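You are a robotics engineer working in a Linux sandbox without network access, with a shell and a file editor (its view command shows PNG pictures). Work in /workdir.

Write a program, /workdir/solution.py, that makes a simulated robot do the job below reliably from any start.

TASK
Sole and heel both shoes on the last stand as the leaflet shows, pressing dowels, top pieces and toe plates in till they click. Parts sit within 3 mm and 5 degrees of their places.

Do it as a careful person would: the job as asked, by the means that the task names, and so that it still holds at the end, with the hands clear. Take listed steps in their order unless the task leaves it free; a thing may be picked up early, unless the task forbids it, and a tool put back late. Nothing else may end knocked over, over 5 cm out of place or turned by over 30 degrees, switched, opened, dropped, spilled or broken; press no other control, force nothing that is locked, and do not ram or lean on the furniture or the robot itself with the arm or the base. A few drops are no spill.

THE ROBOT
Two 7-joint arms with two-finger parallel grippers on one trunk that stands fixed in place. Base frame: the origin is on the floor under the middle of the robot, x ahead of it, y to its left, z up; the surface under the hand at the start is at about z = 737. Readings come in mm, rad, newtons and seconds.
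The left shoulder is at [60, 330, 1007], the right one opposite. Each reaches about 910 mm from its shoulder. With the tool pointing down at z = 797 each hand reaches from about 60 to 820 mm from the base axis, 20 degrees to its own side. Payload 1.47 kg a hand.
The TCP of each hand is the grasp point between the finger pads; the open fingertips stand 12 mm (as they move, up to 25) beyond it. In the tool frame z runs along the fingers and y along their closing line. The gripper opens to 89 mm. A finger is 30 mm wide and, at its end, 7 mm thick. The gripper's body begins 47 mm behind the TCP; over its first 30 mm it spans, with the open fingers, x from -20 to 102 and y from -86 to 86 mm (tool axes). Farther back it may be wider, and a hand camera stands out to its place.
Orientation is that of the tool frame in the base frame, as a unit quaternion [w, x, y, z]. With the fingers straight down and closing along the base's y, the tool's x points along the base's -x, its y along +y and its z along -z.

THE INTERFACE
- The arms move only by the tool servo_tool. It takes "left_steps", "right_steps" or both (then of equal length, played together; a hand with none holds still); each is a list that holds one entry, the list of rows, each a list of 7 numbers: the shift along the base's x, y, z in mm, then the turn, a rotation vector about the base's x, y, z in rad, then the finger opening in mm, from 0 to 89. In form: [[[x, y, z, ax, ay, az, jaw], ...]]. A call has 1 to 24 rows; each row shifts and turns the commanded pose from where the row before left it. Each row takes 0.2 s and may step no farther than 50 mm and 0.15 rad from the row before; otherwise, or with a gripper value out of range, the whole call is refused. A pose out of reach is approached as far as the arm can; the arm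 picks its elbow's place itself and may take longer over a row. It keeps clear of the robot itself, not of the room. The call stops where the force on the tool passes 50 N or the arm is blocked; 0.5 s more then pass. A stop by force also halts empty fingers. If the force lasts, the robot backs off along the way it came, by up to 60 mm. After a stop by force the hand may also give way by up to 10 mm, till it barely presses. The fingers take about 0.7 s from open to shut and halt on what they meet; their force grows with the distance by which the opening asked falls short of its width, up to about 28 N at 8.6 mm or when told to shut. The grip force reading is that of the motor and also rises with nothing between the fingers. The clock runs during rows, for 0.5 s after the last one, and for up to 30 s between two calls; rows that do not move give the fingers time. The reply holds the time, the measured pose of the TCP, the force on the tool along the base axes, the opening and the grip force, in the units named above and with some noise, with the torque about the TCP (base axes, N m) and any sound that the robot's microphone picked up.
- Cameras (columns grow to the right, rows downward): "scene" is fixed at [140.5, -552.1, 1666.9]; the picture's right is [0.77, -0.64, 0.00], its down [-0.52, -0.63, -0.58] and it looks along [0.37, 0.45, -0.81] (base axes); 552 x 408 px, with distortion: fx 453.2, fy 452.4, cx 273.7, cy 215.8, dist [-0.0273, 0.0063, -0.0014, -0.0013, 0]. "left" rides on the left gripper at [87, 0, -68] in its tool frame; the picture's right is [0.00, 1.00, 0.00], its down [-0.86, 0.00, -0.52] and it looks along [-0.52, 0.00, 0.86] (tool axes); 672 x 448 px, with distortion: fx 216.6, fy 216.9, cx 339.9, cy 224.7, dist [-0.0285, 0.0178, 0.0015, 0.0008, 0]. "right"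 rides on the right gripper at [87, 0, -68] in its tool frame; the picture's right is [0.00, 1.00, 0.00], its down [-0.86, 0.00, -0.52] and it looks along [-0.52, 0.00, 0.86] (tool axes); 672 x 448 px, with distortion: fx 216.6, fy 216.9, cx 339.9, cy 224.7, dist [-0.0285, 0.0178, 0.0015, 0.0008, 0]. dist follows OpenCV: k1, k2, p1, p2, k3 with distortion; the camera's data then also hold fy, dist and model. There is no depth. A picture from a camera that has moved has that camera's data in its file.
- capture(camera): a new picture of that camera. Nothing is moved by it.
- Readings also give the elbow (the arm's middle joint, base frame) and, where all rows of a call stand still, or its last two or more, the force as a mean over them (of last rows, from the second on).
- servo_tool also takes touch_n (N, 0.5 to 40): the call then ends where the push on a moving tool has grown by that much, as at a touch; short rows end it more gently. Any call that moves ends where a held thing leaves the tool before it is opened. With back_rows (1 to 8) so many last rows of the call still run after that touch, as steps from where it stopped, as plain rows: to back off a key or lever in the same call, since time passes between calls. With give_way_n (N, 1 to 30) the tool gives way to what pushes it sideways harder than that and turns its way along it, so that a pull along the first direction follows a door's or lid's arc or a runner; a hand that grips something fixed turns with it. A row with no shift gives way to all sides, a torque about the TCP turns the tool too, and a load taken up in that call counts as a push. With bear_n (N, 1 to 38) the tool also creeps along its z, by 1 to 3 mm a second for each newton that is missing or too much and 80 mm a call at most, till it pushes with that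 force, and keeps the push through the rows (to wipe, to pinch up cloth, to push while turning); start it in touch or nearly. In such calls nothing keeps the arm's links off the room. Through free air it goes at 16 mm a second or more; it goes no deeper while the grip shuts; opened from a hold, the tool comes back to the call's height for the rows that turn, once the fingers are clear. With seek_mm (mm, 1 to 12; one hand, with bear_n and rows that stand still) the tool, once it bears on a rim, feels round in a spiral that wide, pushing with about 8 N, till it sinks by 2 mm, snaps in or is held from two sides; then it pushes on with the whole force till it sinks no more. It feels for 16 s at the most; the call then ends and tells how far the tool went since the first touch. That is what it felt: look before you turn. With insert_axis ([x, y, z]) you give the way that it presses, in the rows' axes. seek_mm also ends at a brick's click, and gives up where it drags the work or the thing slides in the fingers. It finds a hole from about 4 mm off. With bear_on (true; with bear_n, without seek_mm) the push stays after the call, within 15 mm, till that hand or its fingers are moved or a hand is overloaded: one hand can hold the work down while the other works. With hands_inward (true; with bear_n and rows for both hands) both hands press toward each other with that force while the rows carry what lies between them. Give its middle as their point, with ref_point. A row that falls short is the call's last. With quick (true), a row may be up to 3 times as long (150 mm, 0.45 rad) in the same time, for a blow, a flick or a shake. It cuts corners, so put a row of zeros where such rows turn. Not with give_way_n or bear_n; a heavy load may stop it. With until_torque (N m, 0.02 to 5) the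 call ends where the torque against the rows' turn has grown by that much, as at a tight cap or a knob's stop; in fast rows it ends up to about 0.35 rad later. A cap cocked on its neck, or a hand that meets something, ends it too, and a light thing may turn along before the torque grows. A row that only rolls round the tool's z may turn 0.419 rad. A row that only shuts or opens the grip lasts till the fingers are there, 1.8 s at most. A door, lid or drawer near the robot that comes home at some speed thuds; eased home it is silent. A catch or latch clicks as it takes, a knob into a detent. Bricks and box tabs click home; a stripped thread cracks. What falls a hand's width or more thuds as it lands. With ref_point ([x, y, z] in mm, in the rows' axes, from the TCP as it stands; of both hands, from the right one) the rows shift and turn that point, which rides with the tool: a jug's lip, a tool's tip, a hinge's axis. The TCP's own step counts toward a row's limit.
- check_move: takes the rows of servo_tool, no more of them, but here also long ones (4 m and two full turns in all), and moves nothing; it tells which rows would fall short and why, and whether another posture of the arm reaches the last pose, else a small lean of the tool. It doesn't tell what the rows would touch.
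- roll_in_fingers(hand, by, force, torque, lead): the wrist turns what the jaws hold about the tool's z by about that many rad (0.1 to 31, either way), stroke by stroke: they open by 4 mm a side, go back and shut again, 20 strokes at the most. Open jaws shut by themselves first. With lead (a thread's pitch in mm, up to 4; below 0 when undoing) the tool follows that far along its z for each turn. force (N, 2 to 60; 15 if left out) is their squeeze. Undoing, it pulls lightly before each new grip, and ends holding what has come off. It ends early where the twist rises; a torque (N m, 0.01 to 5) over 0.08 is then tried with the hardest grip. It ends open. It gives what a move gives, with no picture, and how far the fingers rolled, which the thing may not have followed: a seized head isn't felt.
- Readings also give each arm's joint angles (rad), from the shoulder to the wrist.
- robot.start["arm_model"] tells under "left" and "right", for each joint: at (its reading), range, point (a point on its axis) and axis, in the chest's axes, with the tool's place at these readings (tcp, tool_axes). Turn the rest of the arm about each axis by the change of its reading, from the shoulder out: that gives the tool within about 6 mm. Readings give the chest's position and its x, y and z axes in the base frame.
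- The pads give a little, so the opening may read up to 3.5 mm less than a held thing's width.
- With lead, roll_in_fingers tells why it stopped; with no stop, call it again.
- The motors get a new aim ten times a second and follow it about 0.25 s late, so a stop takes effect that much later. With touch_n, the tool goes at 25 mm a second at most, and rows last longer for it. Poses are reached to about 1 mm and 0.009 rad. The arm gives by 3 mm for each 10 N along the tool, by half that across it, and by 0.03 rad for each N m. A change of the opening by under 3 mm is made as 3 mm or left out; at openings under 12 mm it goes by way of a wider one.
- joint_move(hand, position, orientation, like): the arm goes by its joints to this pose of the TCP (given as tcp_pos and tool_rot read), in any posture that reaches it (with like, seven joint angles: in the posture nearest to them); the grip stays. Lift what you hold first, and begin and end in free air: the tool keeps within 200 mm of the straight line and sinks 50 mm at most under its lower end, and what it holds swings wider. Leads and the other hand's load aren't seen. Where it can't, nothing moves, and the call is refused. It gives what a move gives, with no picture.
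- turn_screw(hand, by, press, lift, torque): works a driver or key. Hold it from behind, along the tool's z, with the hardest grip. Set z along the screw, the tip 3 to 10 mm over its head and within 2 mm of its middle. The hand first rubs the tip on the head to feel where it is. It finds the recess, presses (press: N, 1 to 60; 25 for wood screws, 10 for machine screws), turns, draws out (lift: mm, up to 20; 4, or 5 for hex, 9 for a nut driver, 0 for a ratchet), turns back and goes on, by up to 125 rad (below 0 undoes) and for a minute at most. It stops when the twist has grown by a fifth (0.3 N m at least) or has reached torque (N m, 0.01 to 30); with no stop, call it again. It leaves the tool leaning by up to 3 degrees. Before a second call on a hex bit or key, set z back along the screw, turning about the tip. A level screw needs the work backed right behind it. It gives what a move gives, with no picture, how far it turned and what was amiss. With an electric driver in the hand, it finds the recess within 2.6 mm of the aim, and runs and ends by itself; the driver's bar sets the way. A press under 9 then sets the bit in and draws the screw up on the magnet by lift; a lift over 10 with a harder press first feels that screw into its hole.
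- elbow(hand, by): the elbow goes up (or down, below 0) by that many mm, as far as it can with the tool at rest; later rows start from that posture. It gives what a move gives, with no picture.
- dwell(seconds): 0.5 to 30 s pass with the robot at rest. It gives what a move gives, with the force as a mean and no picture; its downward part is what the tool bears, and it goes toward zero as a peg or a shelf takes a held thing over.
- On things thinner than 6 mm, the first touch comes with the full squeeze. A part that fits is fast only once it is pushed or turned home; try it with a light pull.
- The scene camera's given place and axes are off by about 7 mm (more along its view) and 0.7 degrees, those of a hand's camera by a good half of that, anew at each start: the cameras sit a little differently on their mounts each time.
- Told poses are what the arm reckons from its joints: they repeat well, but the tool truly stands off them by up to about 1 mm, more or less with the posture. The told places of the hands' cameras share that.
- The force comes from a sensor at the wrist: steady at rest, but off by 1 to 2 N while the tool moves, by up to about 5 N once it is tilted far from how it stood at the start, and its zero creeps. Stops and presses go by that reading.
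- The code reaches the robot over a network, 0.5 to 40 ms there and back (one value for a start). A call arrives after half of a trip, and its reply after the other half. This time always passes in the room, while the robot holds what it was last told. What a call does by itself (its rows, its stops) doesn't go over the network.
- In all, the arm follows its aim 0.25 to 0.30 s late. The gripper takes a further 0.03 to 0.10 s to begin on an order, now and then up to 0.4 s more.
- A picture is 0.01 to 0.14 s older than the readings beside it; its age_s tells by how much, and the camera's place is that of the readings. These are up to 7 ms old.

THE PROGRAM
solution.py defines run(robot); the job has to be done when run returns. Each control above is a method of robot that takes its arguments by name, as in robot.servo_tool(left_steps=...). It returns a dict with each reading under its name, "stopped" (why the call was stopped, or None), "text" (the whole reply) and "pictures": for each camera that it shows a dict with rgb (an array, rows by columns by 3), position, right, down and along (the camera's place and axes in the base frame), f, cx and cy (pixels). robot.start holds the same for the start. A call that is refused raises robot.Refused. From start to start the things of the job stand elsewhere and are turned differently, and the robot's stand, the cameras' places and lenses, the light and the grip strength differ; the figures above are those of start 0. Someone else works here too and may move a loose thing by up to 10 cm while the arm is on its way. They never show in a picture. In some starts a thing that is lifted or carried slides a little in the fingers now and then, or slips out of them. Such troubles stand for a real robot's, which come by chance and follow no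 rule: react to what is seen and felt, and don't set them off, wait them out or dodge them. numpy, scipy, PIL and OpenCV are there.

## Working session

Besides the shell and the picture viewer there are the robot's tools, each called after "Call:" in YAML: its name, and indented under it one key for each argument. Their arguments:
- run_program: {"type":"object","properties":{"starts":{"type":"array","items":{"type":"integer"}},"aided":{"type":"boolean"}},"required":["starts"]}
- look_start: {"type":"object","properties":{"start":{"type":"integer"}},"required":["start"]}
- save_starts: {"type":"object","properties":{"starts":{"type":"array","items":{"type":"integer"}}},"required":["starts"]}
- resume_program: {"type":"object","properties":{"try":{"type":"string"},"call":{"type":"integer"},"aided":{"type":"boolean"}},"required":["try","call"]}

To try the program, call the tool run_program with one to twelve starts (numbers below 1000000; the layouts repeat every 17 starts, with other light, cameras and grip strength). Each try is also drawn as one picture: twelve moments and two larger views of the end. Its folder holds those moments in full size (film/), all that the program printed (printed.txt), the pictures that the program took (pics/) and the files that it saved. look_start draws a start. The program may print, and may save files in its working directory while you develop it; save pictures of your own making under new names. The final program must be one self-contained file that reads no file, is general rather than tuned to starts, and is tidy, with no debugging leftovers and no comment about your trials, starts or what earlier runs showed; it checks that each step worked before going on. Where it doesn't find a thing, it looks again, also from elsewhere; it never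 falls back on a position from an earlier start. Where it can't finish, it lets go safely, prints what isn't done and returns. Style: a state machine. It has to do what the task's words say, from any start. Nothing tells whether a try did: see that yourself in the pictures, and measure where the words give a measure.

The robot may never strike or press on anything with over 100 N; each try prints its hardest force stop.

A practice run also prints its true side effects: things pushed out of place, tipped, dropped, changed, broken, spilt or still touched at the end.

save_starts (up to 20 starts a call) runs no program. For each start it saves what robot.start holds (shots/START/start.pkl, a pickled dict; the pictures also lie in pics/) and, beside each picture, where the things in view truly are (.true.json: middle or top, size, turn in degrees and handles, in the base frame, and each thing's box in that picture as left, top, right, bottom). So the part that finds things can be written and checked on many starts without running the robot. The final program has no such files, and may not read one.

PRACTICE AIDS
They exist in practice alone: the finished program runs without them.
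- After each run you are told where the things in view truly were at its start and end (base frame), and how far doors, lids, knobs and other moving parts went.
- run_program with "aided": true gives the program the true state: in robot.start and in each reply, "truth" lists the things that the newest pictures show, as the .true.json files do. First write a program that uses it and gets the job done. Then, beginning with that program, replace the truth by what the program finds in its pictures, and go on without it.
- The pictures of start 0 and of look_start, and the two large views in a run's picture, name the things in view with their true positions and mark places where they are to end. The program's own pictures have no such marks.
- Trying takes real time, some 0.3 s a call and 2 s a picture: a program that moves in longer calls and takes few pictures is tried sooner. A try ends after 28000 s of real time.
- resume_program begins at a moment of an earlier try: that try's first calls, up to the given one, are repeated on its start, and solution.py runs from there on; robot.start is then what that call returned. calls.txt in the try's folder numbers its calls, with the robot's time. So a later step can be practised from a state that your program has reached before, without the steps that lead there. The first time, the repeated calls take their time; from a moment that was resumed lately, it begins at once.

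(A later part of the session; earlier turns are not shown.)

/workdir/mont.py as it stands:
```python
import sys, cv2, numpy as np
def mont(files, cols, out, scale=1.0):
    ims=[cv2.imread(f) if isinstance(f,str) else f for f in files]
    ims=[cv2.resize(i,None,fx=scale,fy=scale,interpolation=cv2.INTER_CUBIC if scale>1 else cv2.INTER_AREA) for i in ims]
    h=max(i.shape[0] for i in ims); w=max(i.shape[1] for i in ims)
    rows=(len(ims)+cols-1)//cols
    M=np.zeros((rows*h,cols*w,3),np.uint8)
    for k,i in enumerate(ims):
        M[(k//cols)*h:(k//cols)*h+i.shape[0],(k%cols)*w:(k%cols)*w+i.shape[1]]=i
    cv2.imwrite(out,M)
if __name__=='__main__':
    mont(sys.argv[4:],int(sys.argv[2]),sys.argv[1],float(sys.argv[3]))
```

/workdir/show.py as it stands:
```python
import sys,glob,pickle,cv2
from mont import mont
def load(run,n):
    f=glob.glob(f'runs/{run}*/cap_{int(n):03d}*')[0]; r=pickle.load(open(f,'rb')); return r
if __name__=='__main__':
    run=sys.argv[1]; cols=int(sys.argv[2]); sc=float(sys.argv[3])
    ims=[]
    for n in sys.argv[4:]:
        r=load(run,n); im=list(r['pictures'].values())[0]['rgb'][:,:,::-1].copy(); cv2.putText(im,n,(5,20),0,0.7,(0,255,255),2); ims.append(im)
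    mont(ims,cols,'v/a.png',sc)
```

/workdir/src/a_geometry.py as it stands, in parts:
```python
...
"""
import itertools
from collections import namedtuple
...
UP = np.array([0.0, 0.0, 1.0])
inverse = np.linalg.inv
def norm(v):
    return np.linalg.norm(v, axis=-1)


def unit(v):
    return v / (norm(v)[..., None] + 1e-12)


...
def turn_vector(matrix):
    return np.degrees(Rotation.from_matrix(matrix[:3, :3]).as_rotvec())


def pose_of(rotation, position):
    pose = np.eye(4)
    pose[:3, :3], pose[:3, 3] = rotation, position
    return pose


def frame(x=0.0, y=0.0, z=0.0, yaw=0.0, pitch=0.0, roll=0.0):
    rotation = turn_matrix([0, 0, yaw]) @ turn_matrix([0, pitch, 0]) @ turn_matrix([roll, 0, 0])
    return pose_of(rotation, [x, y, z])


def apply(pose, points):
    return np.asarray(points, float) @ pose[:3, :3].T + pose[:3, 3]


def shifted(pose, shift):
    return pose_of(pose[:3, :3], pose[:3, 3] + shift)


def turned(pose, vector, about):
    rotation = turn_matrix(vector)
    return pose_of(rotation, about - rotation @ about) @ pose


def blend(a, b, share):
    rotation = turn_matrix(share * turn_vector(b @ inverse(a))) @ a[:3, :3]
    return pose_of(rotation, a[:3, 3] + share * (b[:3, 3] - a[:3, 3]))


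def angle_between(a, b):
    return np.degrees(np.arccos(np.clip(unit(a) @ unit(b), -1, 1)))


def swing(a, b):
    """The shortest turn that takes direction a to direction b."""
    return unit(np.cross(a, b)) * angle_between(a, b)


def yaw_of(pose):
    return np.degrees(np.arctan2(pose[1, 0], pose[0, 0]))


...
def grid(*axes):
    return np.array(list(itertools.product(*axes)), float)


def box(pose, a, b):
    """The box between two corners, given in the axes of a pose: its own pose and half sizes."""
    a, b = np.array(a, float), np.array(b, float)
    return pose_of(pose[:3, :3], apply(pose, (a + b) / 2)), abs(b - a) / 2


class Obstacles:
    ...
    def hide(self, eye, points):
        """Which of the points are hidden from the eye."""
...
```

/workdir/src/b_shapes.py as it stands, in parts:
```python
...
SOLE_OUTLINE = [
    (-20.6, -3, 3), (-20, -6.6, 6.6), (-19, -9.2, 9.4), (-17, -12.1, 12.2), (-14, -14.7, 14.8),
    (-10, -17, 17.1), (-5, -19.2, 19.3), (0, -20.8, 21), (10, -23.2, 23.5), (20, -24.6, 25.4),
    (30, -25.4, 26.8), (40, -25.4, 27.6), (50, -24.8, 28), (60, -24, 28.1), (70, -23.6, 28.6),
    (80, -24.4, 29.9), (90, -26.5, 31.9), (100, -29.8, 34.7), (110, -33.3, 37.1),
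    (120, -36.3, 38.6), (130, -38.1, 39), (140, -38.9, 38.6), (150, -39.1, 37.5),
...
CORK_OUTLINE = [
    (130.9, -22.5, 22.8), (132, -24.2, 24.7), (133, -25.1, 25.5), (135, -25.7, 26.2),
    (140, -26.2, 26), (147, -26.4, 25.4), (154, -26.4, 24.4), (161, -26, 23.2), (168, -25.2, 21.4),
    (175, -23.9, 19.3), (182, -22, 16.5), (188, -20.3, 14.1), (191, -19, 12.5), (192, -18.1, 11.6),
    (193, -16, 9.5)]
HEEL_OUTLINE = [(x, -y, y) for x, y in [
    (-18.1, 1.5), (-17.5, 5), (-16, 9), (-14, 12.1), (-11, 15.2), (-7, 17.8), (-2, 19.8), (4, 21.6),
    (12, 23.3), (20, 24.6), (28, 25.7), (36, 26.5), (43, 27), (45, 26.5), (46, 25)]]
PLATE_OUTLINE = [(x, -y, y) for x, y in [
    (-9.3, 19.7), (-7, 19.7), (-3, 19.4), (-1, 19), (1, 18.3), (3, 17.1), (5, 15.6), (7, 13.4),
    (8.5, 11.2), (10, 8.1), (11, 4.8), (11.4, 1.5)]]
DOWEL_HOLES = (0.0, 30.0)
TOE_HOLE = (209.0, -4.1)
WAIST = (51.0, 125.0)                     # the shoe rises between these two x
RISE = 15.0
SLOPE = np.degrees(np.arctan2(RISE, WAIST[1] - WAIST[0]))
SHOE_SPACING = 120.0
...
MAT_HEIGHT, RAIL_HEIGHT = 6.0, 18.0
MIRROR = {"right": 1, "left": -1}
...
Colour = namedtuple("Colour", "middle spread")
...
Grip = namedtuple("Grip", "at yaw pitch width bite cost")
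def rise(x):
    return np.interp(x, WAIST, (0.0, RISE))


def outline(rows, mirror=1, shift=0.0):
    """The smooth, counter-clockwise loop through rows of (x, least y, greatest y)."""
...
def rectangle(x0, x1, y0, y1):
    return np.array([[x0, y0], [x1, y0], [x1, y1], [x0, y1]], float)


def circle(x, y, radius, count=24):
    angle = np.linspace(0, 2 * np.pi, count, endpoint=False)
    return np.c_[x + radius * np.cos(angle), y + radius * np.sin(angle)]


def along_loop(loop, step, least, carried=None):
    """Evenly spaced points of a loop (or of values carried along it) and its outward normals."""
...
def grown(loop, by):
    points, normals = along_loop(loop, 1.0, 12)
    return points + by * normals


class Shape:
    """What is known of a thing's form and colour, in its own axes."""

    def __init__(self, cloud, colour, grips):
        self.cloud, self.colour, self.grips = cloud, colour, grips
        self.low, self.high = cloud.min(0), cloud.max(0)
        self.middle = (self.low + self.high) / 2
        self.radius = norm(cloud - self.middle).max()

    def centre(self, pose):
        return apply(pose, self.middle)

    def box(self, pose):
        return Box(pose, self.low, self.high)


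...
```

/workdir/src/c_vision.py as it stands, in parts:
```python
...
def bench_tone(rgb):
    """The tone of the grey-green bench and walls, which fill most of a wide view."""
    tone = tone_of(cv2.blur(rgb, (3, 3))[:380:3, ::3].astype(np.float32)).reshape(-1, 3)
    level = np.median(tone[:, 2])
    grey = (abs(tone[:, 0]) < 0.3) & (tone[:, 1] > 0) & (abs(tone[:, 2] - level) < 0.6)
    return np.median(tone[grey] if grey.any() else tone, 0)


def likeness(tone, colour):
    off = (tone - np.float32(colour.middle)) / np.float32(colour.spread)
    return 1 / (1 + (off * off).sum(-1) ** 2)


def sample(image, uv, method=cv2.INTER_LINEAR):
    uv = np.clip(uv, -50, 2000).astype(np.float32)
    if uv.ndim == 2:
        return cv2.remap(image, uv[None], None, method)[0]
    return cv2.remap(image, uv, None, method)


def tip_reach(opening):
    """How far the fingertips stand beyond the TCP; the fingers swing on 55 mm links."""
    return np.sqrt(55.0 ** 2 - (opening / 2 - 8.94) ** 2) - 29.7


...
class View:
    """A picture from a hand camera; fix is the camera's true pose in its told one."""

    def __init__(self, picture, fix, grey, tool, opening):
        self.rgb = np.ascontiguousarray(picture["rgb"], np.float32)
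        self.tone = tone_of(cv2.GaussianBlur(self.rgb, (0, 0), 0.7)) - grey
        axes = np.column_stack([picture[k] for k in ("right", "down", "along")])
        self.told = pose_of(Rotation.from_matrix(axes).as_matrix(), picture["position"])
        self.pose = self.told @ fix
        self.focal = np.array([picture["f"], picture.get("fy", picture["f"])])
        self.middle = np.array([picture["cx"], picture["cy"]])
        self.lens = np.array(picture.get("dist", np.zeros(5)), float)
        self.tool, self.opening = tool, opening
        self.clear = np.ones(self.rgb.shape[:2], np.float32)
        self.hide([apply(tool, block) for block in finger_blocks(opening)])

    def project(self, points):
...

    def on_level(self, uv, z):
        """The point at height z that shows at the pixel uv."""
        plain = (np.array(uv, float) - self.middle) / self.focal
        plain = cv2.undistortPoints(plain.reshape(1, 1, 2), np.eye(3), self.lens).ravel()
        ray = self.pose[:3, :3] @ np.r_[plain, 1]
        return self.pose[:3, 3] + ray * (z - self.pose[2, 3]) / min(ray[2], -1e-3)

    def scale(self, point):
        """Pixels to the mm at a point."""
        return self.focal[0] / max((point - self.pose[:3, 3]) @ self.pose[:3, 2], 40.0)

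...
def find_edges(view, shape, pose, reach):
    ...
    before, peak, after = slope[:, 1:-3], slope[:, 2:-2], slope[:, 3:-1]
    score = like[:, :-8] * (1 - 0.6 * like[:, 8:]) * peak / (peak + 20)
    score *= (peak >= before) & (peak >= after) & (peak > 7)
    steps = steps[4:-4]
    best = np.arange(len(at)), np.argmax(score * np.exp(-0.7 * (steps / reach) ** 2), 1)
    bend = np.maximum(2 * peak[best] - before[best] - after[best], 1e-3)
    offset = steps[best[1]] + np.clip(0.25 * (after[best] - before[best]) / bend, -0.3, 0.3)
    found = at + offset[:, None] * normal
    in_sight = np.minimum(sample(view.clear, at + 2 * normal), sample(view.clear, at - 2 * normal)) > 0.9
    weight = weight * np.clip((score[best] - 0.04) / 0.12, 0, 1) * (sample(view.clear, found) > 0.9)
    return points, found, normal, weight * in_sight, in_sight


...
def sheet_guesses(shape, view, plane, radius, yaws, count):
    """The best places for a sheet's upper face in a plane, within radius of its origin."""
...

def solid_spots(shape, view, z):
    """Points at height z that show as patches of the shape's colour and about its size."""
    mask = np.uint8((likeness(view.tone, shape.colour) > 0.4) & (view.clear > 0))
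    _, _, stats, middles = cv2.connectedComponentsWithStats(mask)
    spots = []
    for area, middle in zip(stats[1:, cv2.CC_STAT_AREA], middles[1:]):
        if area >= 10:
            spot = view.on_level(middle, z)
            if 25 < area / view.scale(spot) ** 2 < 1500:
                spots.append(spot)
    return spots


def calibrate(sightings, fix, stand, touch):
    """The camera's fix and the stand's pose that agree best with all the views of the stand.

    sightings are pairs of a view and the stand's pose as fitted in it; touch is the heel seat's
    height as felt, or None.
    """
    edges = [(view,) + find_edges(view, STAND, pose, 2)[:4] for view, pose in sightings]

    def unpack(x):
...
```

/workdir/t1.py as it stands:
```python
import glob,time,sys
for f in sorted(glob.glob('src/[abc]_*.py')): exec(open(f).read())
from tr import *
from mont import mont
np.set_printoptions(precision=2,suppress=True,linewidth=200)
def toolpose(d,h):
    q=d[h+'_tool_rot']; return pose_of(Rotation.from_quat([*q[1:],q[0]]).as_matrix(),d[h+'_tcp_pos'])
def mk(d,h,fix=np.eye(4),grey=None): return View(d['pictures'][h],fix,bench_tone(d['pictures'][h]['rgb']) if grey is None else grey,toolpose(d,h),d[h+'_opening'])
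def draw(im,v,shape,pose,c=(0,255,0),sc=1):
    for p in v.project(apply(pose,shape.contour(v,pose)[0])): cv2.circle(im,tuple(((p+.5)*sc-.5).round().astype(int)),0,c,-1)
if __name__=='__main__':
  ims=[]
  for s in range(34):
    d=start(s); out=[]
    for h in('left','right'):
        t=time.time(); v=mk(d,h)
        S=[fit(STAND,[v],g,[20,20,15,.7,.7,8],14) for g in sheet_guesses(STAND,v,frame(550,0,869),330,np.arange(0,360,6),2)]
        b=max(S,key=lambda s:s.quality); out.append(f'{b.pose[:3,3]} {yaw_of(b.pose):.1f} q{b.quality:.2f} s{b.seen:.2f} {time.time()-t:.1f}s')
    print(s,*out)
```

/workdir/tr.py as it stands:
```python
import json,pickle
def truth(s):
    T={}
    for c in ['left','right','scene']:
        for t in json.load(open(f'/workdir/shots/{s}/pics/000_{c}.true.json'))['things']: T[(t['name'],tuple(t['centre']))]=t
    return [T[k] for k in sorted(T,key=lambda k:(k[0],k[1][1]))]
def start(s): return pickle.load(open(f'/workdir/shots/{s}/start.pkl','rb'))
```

View /workdir/v/a.png

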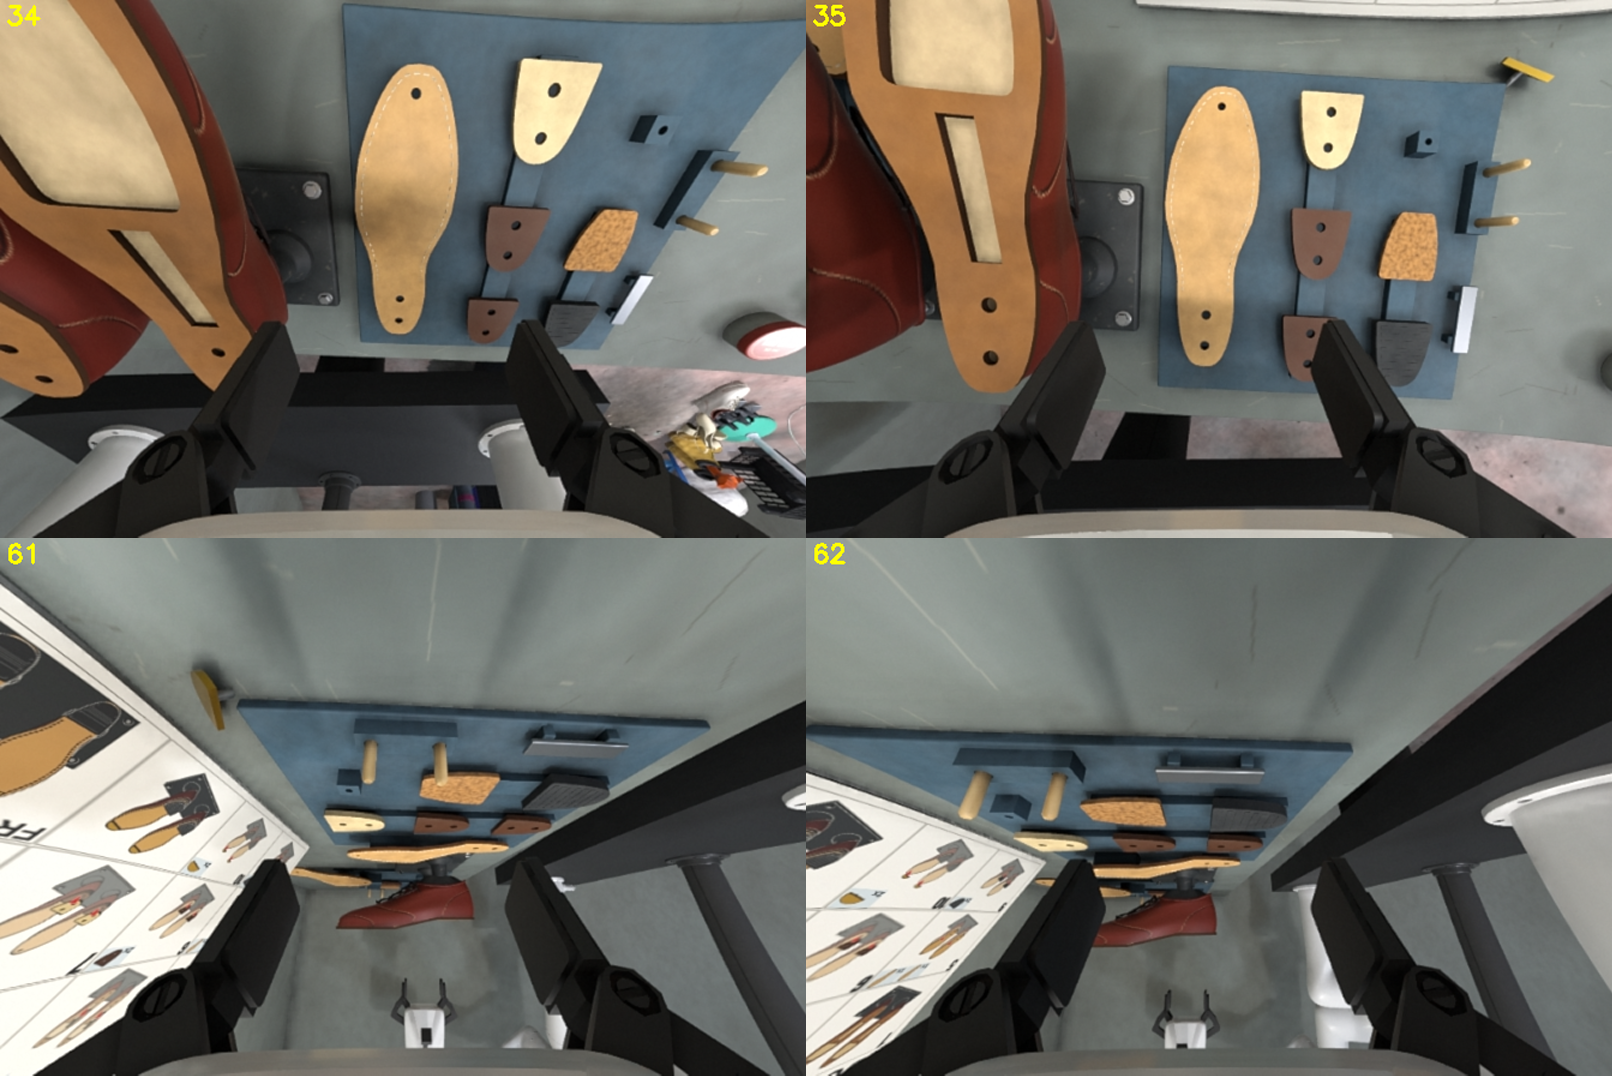

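```bash
cd /workdir && python3 - <<'EOF'
b=open('src/b_shapes.py').read()
i=b.index('class Shape:')
b=b[:i]+'''def sole_boxes(pose, depths, waist=31):
    """Boxes round a sole, or round a shoe, that reach these depths under heel, waist, ball and toe."""
    slope = pose @ frame(WAIST[0], pitch=-SLOPE)
    return [box(pose, (-21, -28, 0), (WAIST[0], 28, -depths[0])),
            box(slope, (0, -waist, 0), (40, waist, -depths[1])),
            box(slope, (40, -39, 0), (76, 39, -depths[1])),
            box(pose, (WAIST[1], -39, RISE), (175, 39, RISE - depths[2])),
            box(pose, (175, -35, RISE), (224, 35, RISE - depths[3]))]


class Shape:
    """What is known of a thing's form and colour, in its own axes.

    twins are the turns that leave it as it is.
    """

    def __init__(self, name, cloud, colour, grips, twins):
        self.name, self.cloud, self.colour, self.grips = name, cloud, colour, grips
        self.twins = twins or [np.eye(4)]
        self.low, self.high = cloud.min(0), cloud.max(0)
        self.middle = (self.low + self.high) / 2
        self.radius = norm(cloud - self.middle).max()

    def centre(self, pose):
        return apply(pose, self.middle)

    def boxes(self, pose):
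        return [box(pose, self.low, self.high)]

    def twin_near(self, pose, other):
        return max((pose @ twin for twin in self.twins), key=lambda p: np.sum(p[:3, :3] * other[:3, :3]))


class Sheet(Shape):
    """A flat or bent sheet, known by the edges of its upper face."""

    def __init__(self, name, loops, holes, thick, colour, grips=(), twins=None, bent=False, step=2.0):
        self.loops, self.holes, self.thick, self.bent = loops, holes, thick, bent
        height = rise if bent else np.zeros_like
        samples = [along_loop(loop, step, 10) for loop in loops + [h[::-1] for h in holes]]
        flat, normal = (np.concatenate(s) for s in zip(*samples))

        def lifted(xy):
            return np.c_[xy, height(xy[:, 0])]

        self.rim = lifted(flat)
        self.ahead = lifted(flat + 0.2 * np.c_[-normal[:, 1], normal[:, 0]])
        self.inner = lifted(flat - 2.5 * normal)
        super().__init__(name, np.r_[self.rim, self.rim - thick * UP], colour, grips, twins)

    def boxes(self, pose):
        return sole_boxes(pose, [self.thick] * 4) if self.bent else super().boxes(pose)

    def contour(self, view, pose):
        """The points that show as edges, their outward normals in the picture, and weights."""
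        rim, ahead, inner, foot = view.project(
            apply(pose, [self.rim, self.ahead, self.inner, self.rim - self.thick * UP]))
        normal = unit(ahead - rim)[:, ::-1] * [1, -1]
        normal *= np.sign(((rim - inner) * normal).sum(1))[:, None]
        wall = ((foot - rim) * normal).sum(1)
        return self.rim, normal, np.where((wall > 0.3) & (wall < 2.2), 0.3, 1.0)


class Solid(Shape):
    """A small convex body, known by its silhouette; rests are the pitches it can lie at."""

    def __init__(self, name, layers, colour, grips, rests, twins=None, peg=0.0):
        self.corners = np.concatenate([np.c_[loop, np.full(len(loop), z)] for loop, z in layers])
        self.rests, self.thick = rests, np.ptp(self.corners[:, 2])
        self.inner = 0.5 * (self.corners + self.corners.mean(0))
        foot = self.corners[:, 2].min() - peg
        super().__init__(name, np.r_[[foot * UP], self.corners], colour, grips, twins)
        self.middle = (self.corners.min(0) + self.corners.max(0)) / 2

    def contour(self, view, pose):
        seen = view.project(apply(pose, self.corners))
        hull = cv2.convexHull(seen.astype(np.float32), returnPoints=False)[:, 0]
        points, normal = along_loop(seen[hull], np.inf, 64, self.corners[hull])
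        return points, normal, np.ones(len(points))


def stand_shape():
    loops, holes = [], []
    for mirror in MIRROR.values():
        y = -mirror * SHOE_SPACING / 2
        loops.append(grown(outline(SOLE_OUTLINE, mirror, y), -0.15))
        holes += [circle(x, y, 4.05) for x in DOWEL_HOLES]
        holes += [circle(TOE_HOLE[0], y + mirror * TOE_HOLE[1], 2.8),
                  rectangle(53.1, 120.9, y - 8.25, y + 8.25),
                  grown(outline(CORK_OUTLINE, mirror, y), 0.65)]
    return Sheet("shoes", loops, holes, 4.0, Colour((0.78, -0.03, 0.1), (0.2, 0.12, 0.8)),
                 bent=True, step=4.0)


def sole_shape(mirror):
    holes = HEEL_HOLES + [circle(TOE_HOLE[0], mirror * TOE_HOLE[1], 2.9)]
    grips = [Grip((68, mirror * 2.7, rise(68)), 90, -SLOPE, 54.5, 4.3, 0),
             Grip((138, 0, RISE), 90, 0, 77.8, 4.3, 30)]
    return Sheet("sole", [grown(outline(SOLE_OUTLINE, mirror), 0.1)], holes, 5.0,
                 Colour((0.63, 0.08, 0.4), (0.15, 0.1, 0.7)), grips, bent=True, step=3.0)


def cork_shape(mirror):
    grips = [Grip((162, mirror * -3.0, 0), 0, 0, 62.2, 2.6, 0),
             Grip((147, mirror * -0.5, 0), 90, 0, 52.0, 3.0, 25)]
    return Sheet("cork filler", [outline(CORK_OUTLINE, mirror)], [], 4.0,
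                 Colour((0.78, 0.07, 0.15), (0.16, 0.1, 0.7)), grips)


HEEL_HOLES = [circle(x, 0, 4.2) for x in DOWEL_HOLES]
HEEL_GRIPS = [Grip((14, 0, 0), 0, 0, 64.0, 5.0, 0), Grip((36, 0, 0), 90, 0, 53.5, 5.5, 35)]
STAND = stand_shape()
SOLES = {side: sole_shape(mirror) for side, mirror in MIRROR.items()}
CORKS = {side: cork_shape(mirror) for side, mirror in MIRROR.items()}
SHANK = Sheet("shank", [rectangle(-33.0, 33.0, -7.0, 7.0)], [], 3.5,
              Colour((-0.04, -0.07, 0.2), (0.14, 0.09, 1.2)), [Grip((0, 0, 0), 90, 0, 14.5, 2.3, 0)],
              [frame(), frame(yaw=180)])
DARK_LIFT = Sheet("dark lift", [outline(HEEL_OUTLINE)], HEEL_HOLES, 6.0,
                  Colour((0.55, -0.2, -0.4), (0.24, 0.11, 0.7)), HEEL_GRIPS)
PALE_LIFT = Sheet("pale lift", [outline(HEEL_OUTLINE)], HEEL_HOLES, 6.0,
                  Colour((0.36, 0.09, 0.6), (0.15, 0.1, 0.7)), HEEL_GRIPS)
TOP_PIECE = Sheet("top piece", [outline(HEEL_OUTLINE)], [], 9.0,
                  Colour((-0.03, -0.08, -0.55), (0.13, 0.08, 0.7)), HEEL_GRIPS)
DOWEL = Solid("dowel", [(circle(0, 0, r), z) for r, z in ((2.6, 20), (4, 18.5), (4, -18.5), (2.6, -20))],
              Colour((0.52, 0.06, 0.1), (0.22, 0.13, 0.9)),
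              [Grip((0, 0, 20), 90, 0, 8.0, 16.0, 0), Grip((4, 0, 12), 90, 90, 8.0, 7.2, 20)], (0, 90),
              [frame(yaw=yaw, roll=roll) for yaw in range(0, 360, 30) for roll in (0, 180)])
TOE_PLATE = Solid("toe plate", [(outline(PLATE_OUTLINE), z) for z in (0, -4)],
                  Colour((1.2, 0.62, 0.1), (0.6, 0.36, 1.5)),
                  [Grip((-5, 0, 0), 90, 0, 39.5, 6.0, 5), Grip((1, 0, 0), 0, 0, 20.7, 6.0, 0)],
                  (0, 49, -53), peg=12.0)
MAT = Sheet("mat", [rectangle(-160, 160, -155, 155)], [], MAT_HEIGHT,
            Colour((-0.42, 0.04, -0.3), (0.17, 0.12, 0.8)), step=8.0)
# The rests and holders on the right-hand mat: x from, x to, y from, y to, height.
MAT_FITTINGS = [(-110, -50, 96, 120, 12), (35, 115, 96, 120, 27), (-124, 136, -3.5, 20.5, 12),
                (-124, 40, -91.5, -67.5, 12), (-84, -76, -150, -134, 12), (-40, -32, -150, -134, 12),
                (21, 92, -149, -131, 18), (91, 109, -89, -71, 16)]
LEAFLET = Sheet("leaflet", [rectangle(0, 315, -210, 210)], [], 0.0,
                Colour((0.03, -0.09, 0.85), (0.15, 0.1, 0.4)), step=10.0)
LEAFLET_LEAN = -60.0


'''
open('src/b_shapes.py','w').write(b)

c=open('src/c_vision.py').read()
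c=c.replace('def __init__(self, picture, fix, grey, tool, opening):','def __init__(self, picture, fix, grey, tool, opening, obstacles=None):')
c=c.replace('self.tool, self.opening = tool, opening','self.tool, self.obstacles = tool, obstacles')
c=c.replace('''    def on_level(self, uv, z):
        """The point at height z that shows at the pixel uv."""
        plain = (np.array(uv, float) - self.middle) / self.focal
        plain = cv2.undistortPoints(plain.reshape(1, 1, 2), np.eye(3), self.lens).ravel()
        ray = self.pose[:3, :3] @ np.r_[plain, 1]
        return self.pose[:3, 3] + ray * (z - self.pose[2, 3]) / min(ray[2], -1e-3)
''','''    def ray(self, uv):
        plain = (np.array(uv, float) - self.middle) / self.focal
        plain = cv2.undistortPoints(plain.reshape(1, 1, 2), np.eye(3), self.lens).ravel()
        return unit(self.pose[:3, :3] @ np.r_[plain, 1])

    def shows(self, points):
        """Which of the points are in the picture and hidden by nothing."""
        shown = sample(self.clear, self.project(points)) > 0.9
        return shown & ~self.obstacles.hide(self.pose[:3, 3], points) if self.obstacles else shown
''')
c=c.replace('''    in_sight = np.minimum(sample(view.clear, at + 2 * normal), sample(view.clear, at - 2 * normal)) > 0.9
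''','''    in_sight = view.shows(apply(pose, points)) & (sample(view.clear, at + 2 * normal) > 0.9)
''')
i=c.index('def solid_spots'); j=c.index('def calibrate')
c=c[:i]+'''def patches(shape, view):
    """The direction and the area in pixels of each patch of the shape's colour."""
    mask = np.uint8((likeness(view.tone, shape.colour) > 0.4) & (view.clear > 0))
    _, _, stats, middles = cv2.connectedComponentsWithStats(mask)
    return [(view.ray(middle), area)
            for area, middle in zip(stats[1:, cv2.CC_STAT_AREA], middles[1:]) if area >= 10]


def solid_spots(shape, views):
    """The points at which patches of the shape's colour and size meet, seen in two views."""
    eyes = np.array([view.pose[:3, 3] for view in views])
    spots = []
    for pair in itertools.product(*(patches(shape, view) for view in views)):
        rays, areas = map(np.array, zip(*pair))
        lengths = np.linalg.lstsq(rays.T * [1, -1], eyes[1] - eyes[0], rcond=None)[0]
        ends = eyes + lengths[:, None] * rays
        sizes = [area / view.scale(ends[0]) ** 2 for area, view in zip(areas, views)]
        if lengths.min() > 50 and norm(ends[0] - ends[1]) < 6 and 25 < min(sizes) and max(sizes) < 1500:
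            spots.append(ends.mean(0))
    return spots


def cover(shape, views, pose):
    """How well a solid at this pose covers a patch of its colour, and no more."""
    score = 0.0
    for view in views:
        points, normal, _ = shape.contour(view, pose)
        at = view.project(apply(pose, points))
        inside, outside = likeness(sample(view.tone, np.stack([at - 1.5 * normal, at + 2 * normal])),
                                   shape.colour)
        shown = view.shows(apply(pose, points))
        score += ((inside - outside) * shown).sum() / (shown.sum() + 3)
    return score / len(views)


def solid_guesses(shape, views, spot, count):
    """The likeliest poses of a solid that lies or stands round a spot."""
    guesses = [frame(*spot, yaw, pitch) @ frame(*-shape.middle)
               for pitch in shape.rests for yaw in range(0, 360, 15) if pitch or shape is not DOWEL]
    if shape is DOWEL:
        guesses += [frame(*spot - sunk * UP) for sunk in (0, 5, 10)]
    return sorted(guesses, key=lambda pose: -cover(shape, views, pose))[:count]


'''+c[j:]
open('src/c_vision.py','w').write(c)
EOF
cat > src/d_arm.py <<'EOF'
# ---------------------------------------------------------------- the arms

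DOWN = frame(roll=180)                    # the fingers point down and the camera is ahead of them
CAMERA = np.array([87.0, 0.0, -68.0])     # in the tool's axes
UPPER_ARM, FOREARM, WRIST_OFFSET, HAND_LENGTH = 297.7, 351.2, 76.0, 247.0
FOREARM_KINK = np.radians(12.75)
FULL_STRETCH = 641.0
WIDE_OPEN = 89.0

Posture = namedtuple("Posture", "elbow wrist ahead stretch bend")


class Setback(Exception):
    """A step did not work out and has to be taken up afresh."""


@functools.lru_cache(maxsize=None)
def hand_balls(opening):
    """Balls (x, y, z, radius) in the tool's axes that cover the fingers, gripper and camera."""
    half, tip = opening / 2, tip_reach(opening)
    side = np.r_[grid((-13, -6, 0, 6, 13), (half + 2, half + 5.5), (tip - 2, tip - 9), (2,)),
                 grid((-10, 0, 10), (half + 5.5,), (tip - 20, tip - 32), (6,)),
                 grid((-8, 8), (half + 10,), (tip - 49,), (12,)),
                 grid((-6, 6), (half + 27,), (tip - 66,), (16,)),
                 [(0, 42, -68, 24), (0, 28, -100, 42), (94, 12, -80, 26), (94, 36, -80, 26)]]
    return np.r_[side, side * [1, -1, 1, 1],
                 [(55, 0, -110, 34), (0, 0, -135, 48), (0, 0, -185, 52), (0, 0, -240, 58)]]


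class Link:
    """The robot, with its latest readings and the clicks heard so far."""

    def __init__(self, robot):
        self.robot, self.readings, self.clicks = robot, robot.start, 0

    def call(self, control, **arguments):
        reply = getattr(self.robot, control)(**arguments)
        self.clicks += "click" in str(reply.get("sound", ""))
        self.readings = {**self.readings, **reply}
        return reply


class Arm:
    """One arm with its gripper and camera."""

    def __init__(self, link, side):
        self.link, self.side = link, side
        start = link.robot.start
        self.shoulder = np.add(start["chest position"], start["arm_model"][side]["point"][0])
        self.grey = bench_tone(start["pictures"][side]["rgb"])
        self.jaw = WIDE_OPEN
        self.fix = np.eye(4)
        self.stand = None                 # the stand's pose as this arm reckons it

    def reading(self, name):
        return np.array(self.link.readings[f"{self.side}_{name}"], float)

    @property
    def tool(self):
        rotation = Rotation.from_quat(np.roll(self.reading("tool_rot"), -1)).as_matrix()
        return pose_of(rotation, self.reading("tcp_pos"))

    @property
    def opening(self):
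        return float(self.reading("opening"))

    def posture(self, tool):
        """How the arm stands, with its elbow up, to bring the tool to this pose."""
        axis = tool[:3, 2]
        wrist = flange = tool[:3, 3] - HAND_LENGTH * axis
        ahead = unit((flange - self.shoulder) * [1, 1, 0])
        for _ in range(3):
            wrist = flange - WRIST_OFFSET * ahead
            stretch, along = norm(wrist - self.shoulder), unit(wrist - self.shoulder)
            cosine = np.clip((UPPER_ARM ** 2 - FOREARM ** 2 + stretch ** 2) / (2 * stretch * UPPER_ARM), -1, 1)
            over = unit(UP - along[2] * along)
            elbow = self.shoulder + UPPER_ARM * (cosine * along + np.sqrt(1 - cosine ** 2) * over)
            fall = np.arctan2((elbow - wrist) @ over, (wrist - elbow) @ along) + FOREARM_KINK
            forearm = np.cos(fall) * along - np.sin(fall) * over
            ahead = unit(forearm - (forearm @ axis) * axis)
        forward = np.sin(fall) * along + np.cos(fall) * over
        bend = angle_between(forearm, axis) if ahead @ forward > 0.15 else 0.0
        return Posture(elbow, wrist, ahead, stretch, bend)

    def twist(self, tool):
        """The angle of the last joint at this pose."""
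        ahead = self.posture(tool).ahead
        return np.degrees(np.arctan2(-ahead @ tool[:3, 1], ahead @ tool[:3, 0]))

    def strain(self, tool):
        """How awkward a pose is for the arm; infinite where it is out of reach."""
        posture, twist = self.posture(tool), abs(self.twist(tool))
        if not 190 < posture.stretch < FULL_STRETCH or twist > 160 or posture.bend < 18:
            return np.inf
        return max(0, posture.stretch - 625) + max(0.03 * twist, 0.3 * (twist - 110)) + max(0, 30 - posture.bend)

    def within_reach(self, tool):
        """The pose, drawn toward the shoulder as far as it must be."""
        inward = unit((self.shoulder - tool[:3, 3]) * [1, 1, 0])
        return shifted(tool, 1.1 * max(0, self.posture(tool).stretch - FULL_STRETCH + 2) * inward)

    def balls(self, tool, opening):
        """The middles and radii of balls that cover the hand and the forearm."""
        hand, posture = hand_balls(round(opening)), self.posture(tool)
        forearm = np.linspace(posture.wrist, posture.elbow, 5)
        return np.r_[apply(tool, hand[:, :3]), forearm], np.r_[hand[:, 3], [60] * 5]

    def sweep(self, start, goal):
        """Poses from start to goal along which the last joint stays within its range."""
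        twists = self.twist(start), self.twist(goal)
        count = int(max(norm(goal[:3, 3] - start[:3, 3]) / 40, abs(twists[1] - twists[0]) / 15)) + 1
        poses = []
        for share in np.arange(1, count) / count:
            pose = turned(start, share * swing(start[:3, 2], goal[:3, 2]), start[:3, 3])
            pose = shifted(pose, share * (goal[:3, 3] - start[:3, 3]))
            poses.append(pose @ frame(yaw=np.interp(share, (0, 1), twists) - self.twist(pose)))
        return poses + [goal]

    def move(self, poses, step=42.0, rest=0, **options):
        """Take the tool through the poses; gives the reason if it was stopped."""
        rows = []
        for a, b in zip([self.tool] + poses, poses):
            shift, turn = b[:3, 3] - a[:3, 3], np.radians(turn_vector(b @ inverse(a)))
            count = int(max(norm(shift) / step, norm(turn) / 0.145)) + 1
            rows += [(np.r_[shift, turn] / count).tolist() + [self.jaw]] * count
        rows += [[0.0] * 6 + [self.jaw]] * rest
        for first in range(0, len(rows), 24):
            steps = {self.side + "_steps": [rows[first:first + 24]]}
            stopped = self.link.call("servo_tool", **steps, **options)["stopped"]
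            if stopped:
                return stopped
        return None

    def set_jaw(self, opening):
        self.jaw = float(np.clip(opening, 0, WIDE_OPEN))
        self.move([], rest=5)

    def raise_elbow(self):
        sag = self.posture(self.tool).elbow[2] - self.reading("elbow")[2]
        if sag > 12:
            self.link.call("elbow", hand=self.side, by=float(sag))

    def view(self, picture, obstacles=None):
        return View(picture, self.fix, self.grey, self.tool, self.opening, obstacles)

    def look(self, obstacles=None):
        return self.view(self.link.call("capture", camera=self.side)["pictures"][self.side], obstacles)


EOF
sed -i 's/^import itertools/import functools\nimport itertools/' src/a_geometry.py
cat > t5.py <<'EOF'
from t1 import *
exec(open('src/d_arm.py').read())
from show import load
class R: start=start(0)
L=Link(R)
for n in list(range(1,69,2)):
    d=load('004',n); h=list(d['pictures'])[0]; L.readings=d; a=Arm(L,h); p=a.posture(a.tool); q=np.degrees(d[h+'_joint angles'])
    print(n,h,f'twist {a.twist(a.tool):.0f} q7 {q[6]:.0f} bend {p.bend:.0f} q6 {q[5]:.0f} q5 {q[4]:.0f} str {p.stretch:.0f}',p.elbow,d[h+'_elbow'])
print(d['text'])
EOF
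python3 t5.py
```

```text
1 right twist -141 q7 -143 bend 59 q6 59 q5 3 str 443 [ 113.9  -286.23 1296.51] [106.9, -278.1, 1295.9]
3 right twist -150 q7 -162 bend 70 q6 73 q5 21 str 576 [ 232.87 -233.09 1229.23] [206.0, -178.9, 1218.2]
5 right twist -57 q7 -72 bend 62 q6 65 q5 21 str 482 [ 151.17 -271.74 1284.38] [111.0, -200.8, 1270.0]
7 right twist 43 q7 47 bend 58 q6 59 q5 -5 str 412 [  86.74 -305.09 1302.46] [101.0, -320.0, 1302.0]
9 right twist 33 q7 17 bend 65 q6 69 q5 25 str 522 [ 183.32 -250.91 1266.2 ] [142.1, -177.0, 1249.1]
11 right twist 127 q7 103 bend 63 q6 73 q5 37 str 502 [ 160.64 -253.1  1276.45] [92.1, -140.0, 1233.8]
13 right twist 137 q7 113 bend 0 q6 103 q5 23 str 610 [ 200.86 -176.45 1219.68] [139.9, -98.9, 1177.1]
15 right twist 60 q7 24 bend 47 q6 47 q5 23 str 397 [  59.69 -330.41 1304.7 ] [-38.9, -207.0, 1259.0]
17 left twist 147 q7 -147 bend 58 q6 58 q5 -1 str 409 [  88.32  311.94 1302.81] [90.0, 314.0, 1303.0]
19 left twist 156 q7 -160 bend 68 q6 68 q5 7 str 550 [ 217.98  260.27 1249.56] [209.0, 240.0, 1248.1]
21 left twist 64 q7 -66 bend 60 q6 60 q5 3 str 452 [ 130.52  295.43 1294.18] [125.1, 284.2, 1294.1]
23 left twist -36 q7 38 bend 58 q6 58 q5 -3 str 378 [  58.07  331.48 1304.69] [66.0, 342.0, 1304.1]
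25 left twist -26 q7 23 bend 62 q6 63 q5 5 str 492 [ 164.97  277.31 1280.59] [157.1, 261.0, 1279.9]
27 left twist -121 q7 118 bend 60 q6 61 q5 5 str 465 [ 137.46  282.3  1290.49] [127.9, 266.1, 1290.2]
29 left twist -134 q7 127 bend 0 q6 92 q5 -8 str 569 [ 179.16  220.45 1256.9 ] [155.0, 192.0, 1253.1]
31 left twist -52 q7 58 bend 44 q6 47 q5 -30 str 357 [  24.6   357.89 1301.26] [45.1, 381.0, 1300.0]
33 right twist -63 q7 -65 bend 54 q6 54 q5 2 str 403 [ 104.59 -307.38 1300.49] [101.0, -301.0, 1300.1]
35 right twist 57 q7 12 bend 27 q6 27 q5 32 str 263 [  12.71 -359.77 1299.39] [-63.1, -238.0, 1262.0]
37 right twist -75 q7 -95 bend 39 q6 43 q5 27 str 238 [  12.11 -342.43 1300.54] [-8.9, -255.9, 1287.0]
39 right twist 35 q7 -15 bend 24 q6 41 q5 62 str 145 [ -56.95 -379.87 1276.14] [-131.9, -219.8, 1205.8]
41 right twist -82 q7 -57 bend 44 q6 52 q5 -36 str 427 [ 186.58 -313.76 1276.01] [204.0, -434.1, 1245.9]
43 right twist 107 q7 61 bend 0 q6 5 q5 -59 str 281 [ 129.39 -318.68 1296.3 ] [137.0, -342.0, 1294.1]
45 right twist -92 q7 -56 bend 38 q6 55 q5 -50 str 324 [ 102.27 -331.94 1301.69] [98.9, -515.0, 1236.9]
47 right twist 1 q7 61 bend 12 q6 5 q5 -81 str 311 [  96.2  -329.76 1302.5 ] [38.1, -393.9, 1296.9]
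49 right twist -92 q7 -58 bend 40 q6 54 q5 -46 str 223 [  -9.27 -327.13 1296.49] [-8.9, -498.0, 1242.9]
51 right twist 4 q7 47 bend 26 q6 87 q5 -90 str 99 [-138.43 -337.88 1228.7 ] [-101.0, -577.0, 968.0]
53 right twist -103 q7 -47 bend 37 q6 103 q5 -81 str 263 [  42.95 -325.89 1304.18] [29.0, -625.0, 989.1]
55 right twist -41 q7 29 bend 6 q6 73 q5 -100 str 110 [ -65.16 -313.39 1276.56] [-173.0, -513.8, 985.0]
57 right twist -100 q7 -49 bend 44 q6 105 q5 -83 str 379 [ 130.79 -343.23 1295.88] [138.0, -616.9, 1005.9]
59 right twist -45 q7 44 bend 3 q6 80 q5 -102 str 223 [  54.   -329.39 1304.64] [-9.1, -619.1, 985.8]
61 right twist 43 q7 112 bend 67 q6 90 q5 -61 str 435 [ 173.22 -387.96 1276.2 ] [80.9, -624.9, 971.1]
63 right twist 114 q7 154 bend 44 q6 81 q5 -76 str 489 [ 251.61 -351.17 1233.94] [231.9, -560.9, 1081.0]
65 right twist 66 q7 138 bend 46 q6 66 q5 -69 str 456 [ 217.85 -389.93 1252.25] [118.1, -621.9, 1011.1]
67 right twist -122 q7 -81 bend 45 q6 93 q5 -87 str 494 [ 251.49 -371.01 1231.3 ] [213.1, -585.0, 1023.1]
taken
```

```bash
cd /workdir && python3 - <<'EOF'
s=open('src/d_arm.py').read()
s=s.replace('''        forward = np.sin(fall) * along + np.cos(fall) * over
        bend = angle_between(forearm, axis) if ahead @ forward > 0.15 else 0.0
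''','''        under = -np.sin(fall) * along - np.cos(fall) * over
        bent_down = unit(axis - (axis @ forearm) * forearm) @ under > 0.15
        bend = angle_between(forearm, axis) if bent_down else 0.0
''')
open('src/d_arm.py','w').write(s)
EOF
cat > t6.py <<'EOF'
from t1 import *
for s in range(17):
    d=start(s); P=[]
    for h in('left','right'):
        v=mk(d,h)
        S=[fit(STAND,[v],g,[20,20,15,.7,.7,8],14) for g in sheet_guesses(STAND,v,frame(550,0,869),330,np.arange(0,360,6),2)]
        P.append(max(S,key=lambda s:s.quality).pose)
    st=blend(P[0],P[1],.5); T=truth(s)+truth(s+17)
    out=[]; seen=set()
    for t in T:
        c=apply(inverse(st),t['centre'])
        k=(t['name'],round(c[0]/20),round(c[1]/20))
        if k in seen: continue
        seen.add(k)
        if t['name']=='pale heel lift':
            m=apply(inverse(st),apply(frame(*t['centre'],t['yaw']),[-106,0,0])); out.append(f"mat({m[0]:.0f},{m[1]:.0f},{t['yaw']:.0f})")
        if t['name']=='toe plate': out.append(f"toe({c[0]:.0f},{c[1]:.0f},y{t['yaw']:.0f},t{t['tilt']})")
        if t['name']=='leather sole' and t['tilt']>1: out.append(f"sole({c[0]:.0f},{c[1]:.0f},y{t['yaw']:.0f},t{t['tilt']})")
    print(s,st[:2,3].round(),round(yaw_of(st)),*out, d['left_tcp_pos'],d['right_tcp_pos'])
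EOF
python3 t6.py; python3 mont.py v/a.png 4 0.6 $(for i in 1 2 3 5 6 7 8 10 11 12 15 16; do echo shots/$i/pics/000_left.png; done)
```

```text
0 [393.  37.] -4 sole(306,141,y176,t12) mat(72,-272,-3) mat(125,270,-5) toe(243,-440,y-34,t49) [381.0, 89.0, 1107.0] [407.0, -219.5, 1071.6]
1 [315.  81.] 3 sole(357,63,y52,t5) mat(70,-261,2) mat(156,275,4) toe(21,-500,y-152,t0) [360.0, 153.8, 1132.5] [359.0, -155.4, 1095.0]
2 [401. -48.] 1 mat(75,-319,8) mat(104,317,10) toe(221,-481,y-65,t49) [383.5, 79.1, 1085.2] [371.6, -276.3, 1105.9]
3 [400.  11.] 7 mat(102,-279,8) mat(163,314,20) toe(-15,-508,y111,t0) [359.0, 155.1, 1095.0] [390.4, -248.4, 1106.6]
4 [405. -30.] 2 mat(73,-271,-7) mat(123,268,-18) toe(5,-498,y-116,t0) [319.6, 24.4, 1139.7] [464.4, -368.9, 1056.1]
5 [454. -17.] 0 sole(295,173,y-179,t6) mat(76,-273,5) mat(140,307,-10) toe(92,-487,y148,t0) [378.9, 98.6, 1077.2] [372.7, -274.2, 1121.1]
6 [545. 106.] 6 mat(80,-276,1) mat(95,281,9) toe(271,-32,y81,t0) [406.2, 222.2, 1121.1] [371.9, -120.8, 1106.5]
7 [351.   5.] 3 mat(74,-284,0) mat(163,262,-4) toe(245,-239,y23,t0) [382.7, 83.3, 1118.6] [404.5, -223.6, 1041.7]
8 [507.  67.] 5 sole(295,110,y77,t5) mat(90,-315,-2) mat(87,283,15) toe(222,-437,y-140,t0) [427.8, 177.3, 1046.7] [345.0, -185.8, 1132.3]
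9 [473.  49.] -4 mat(80,-264,-7) mat(178,261,-23) toe(112,-508,y-5,t0) [427.8, 177.2, 1078.7] [453.4, -216.1, 1060.5]
10 [524.  82.] 5 mat(79,-281,6) mat(126,302,14) toe(66,-488,y-17,t0) [431.4, 169.3, 1055.8] [420.0, -195.2, 1075.7]
11 [338. -28.] -3 mat(88,-280,-2) mat(212,266,-11) toe(255,-207,y140,t0) [319.2, 28.4, 1135.0] [424.9, -323.1, 1049.8]
12 [ 375. -115.] -4 mat(68,-308,-2) mat(122,292,-6) toe(133,-512,y-30,t0) [462.8, 7.1, 1056.8] [425.3, -390.9, 1044.8]
13 [429.  18.] 1 mat(83,-266,2) mat(104,261,-1) toe(134,-485,y97,t0) [451.0, 103.0, 1055.4] [413.7, -207.5, 1055.3]
14 [477.  53.] -6 sole(47,-194,y-2,t3) mat(122,-288,-6) mat(81,273,-8) toe(135,-496,y-11,t0) [359.7, 153.3, 1097.8] [338.1, -197.1, 1132.1]
15 [377.  94.] 0 mat(85,-265,0) mat(138,282,0) toe(-90,-196,y-155,t0) [360.5, 153.7, 1127.3] [369.9, -128.9, 1114.1]
16 [344. -79.] -1 sole(283,50,y-16,t5) mat(100,-279,-1) mat(161,309,-12) toe(-6,-504,y-113,t0) [390.1, 34.1, 1078.4] [418.1, -328.1, 1071.6]
```

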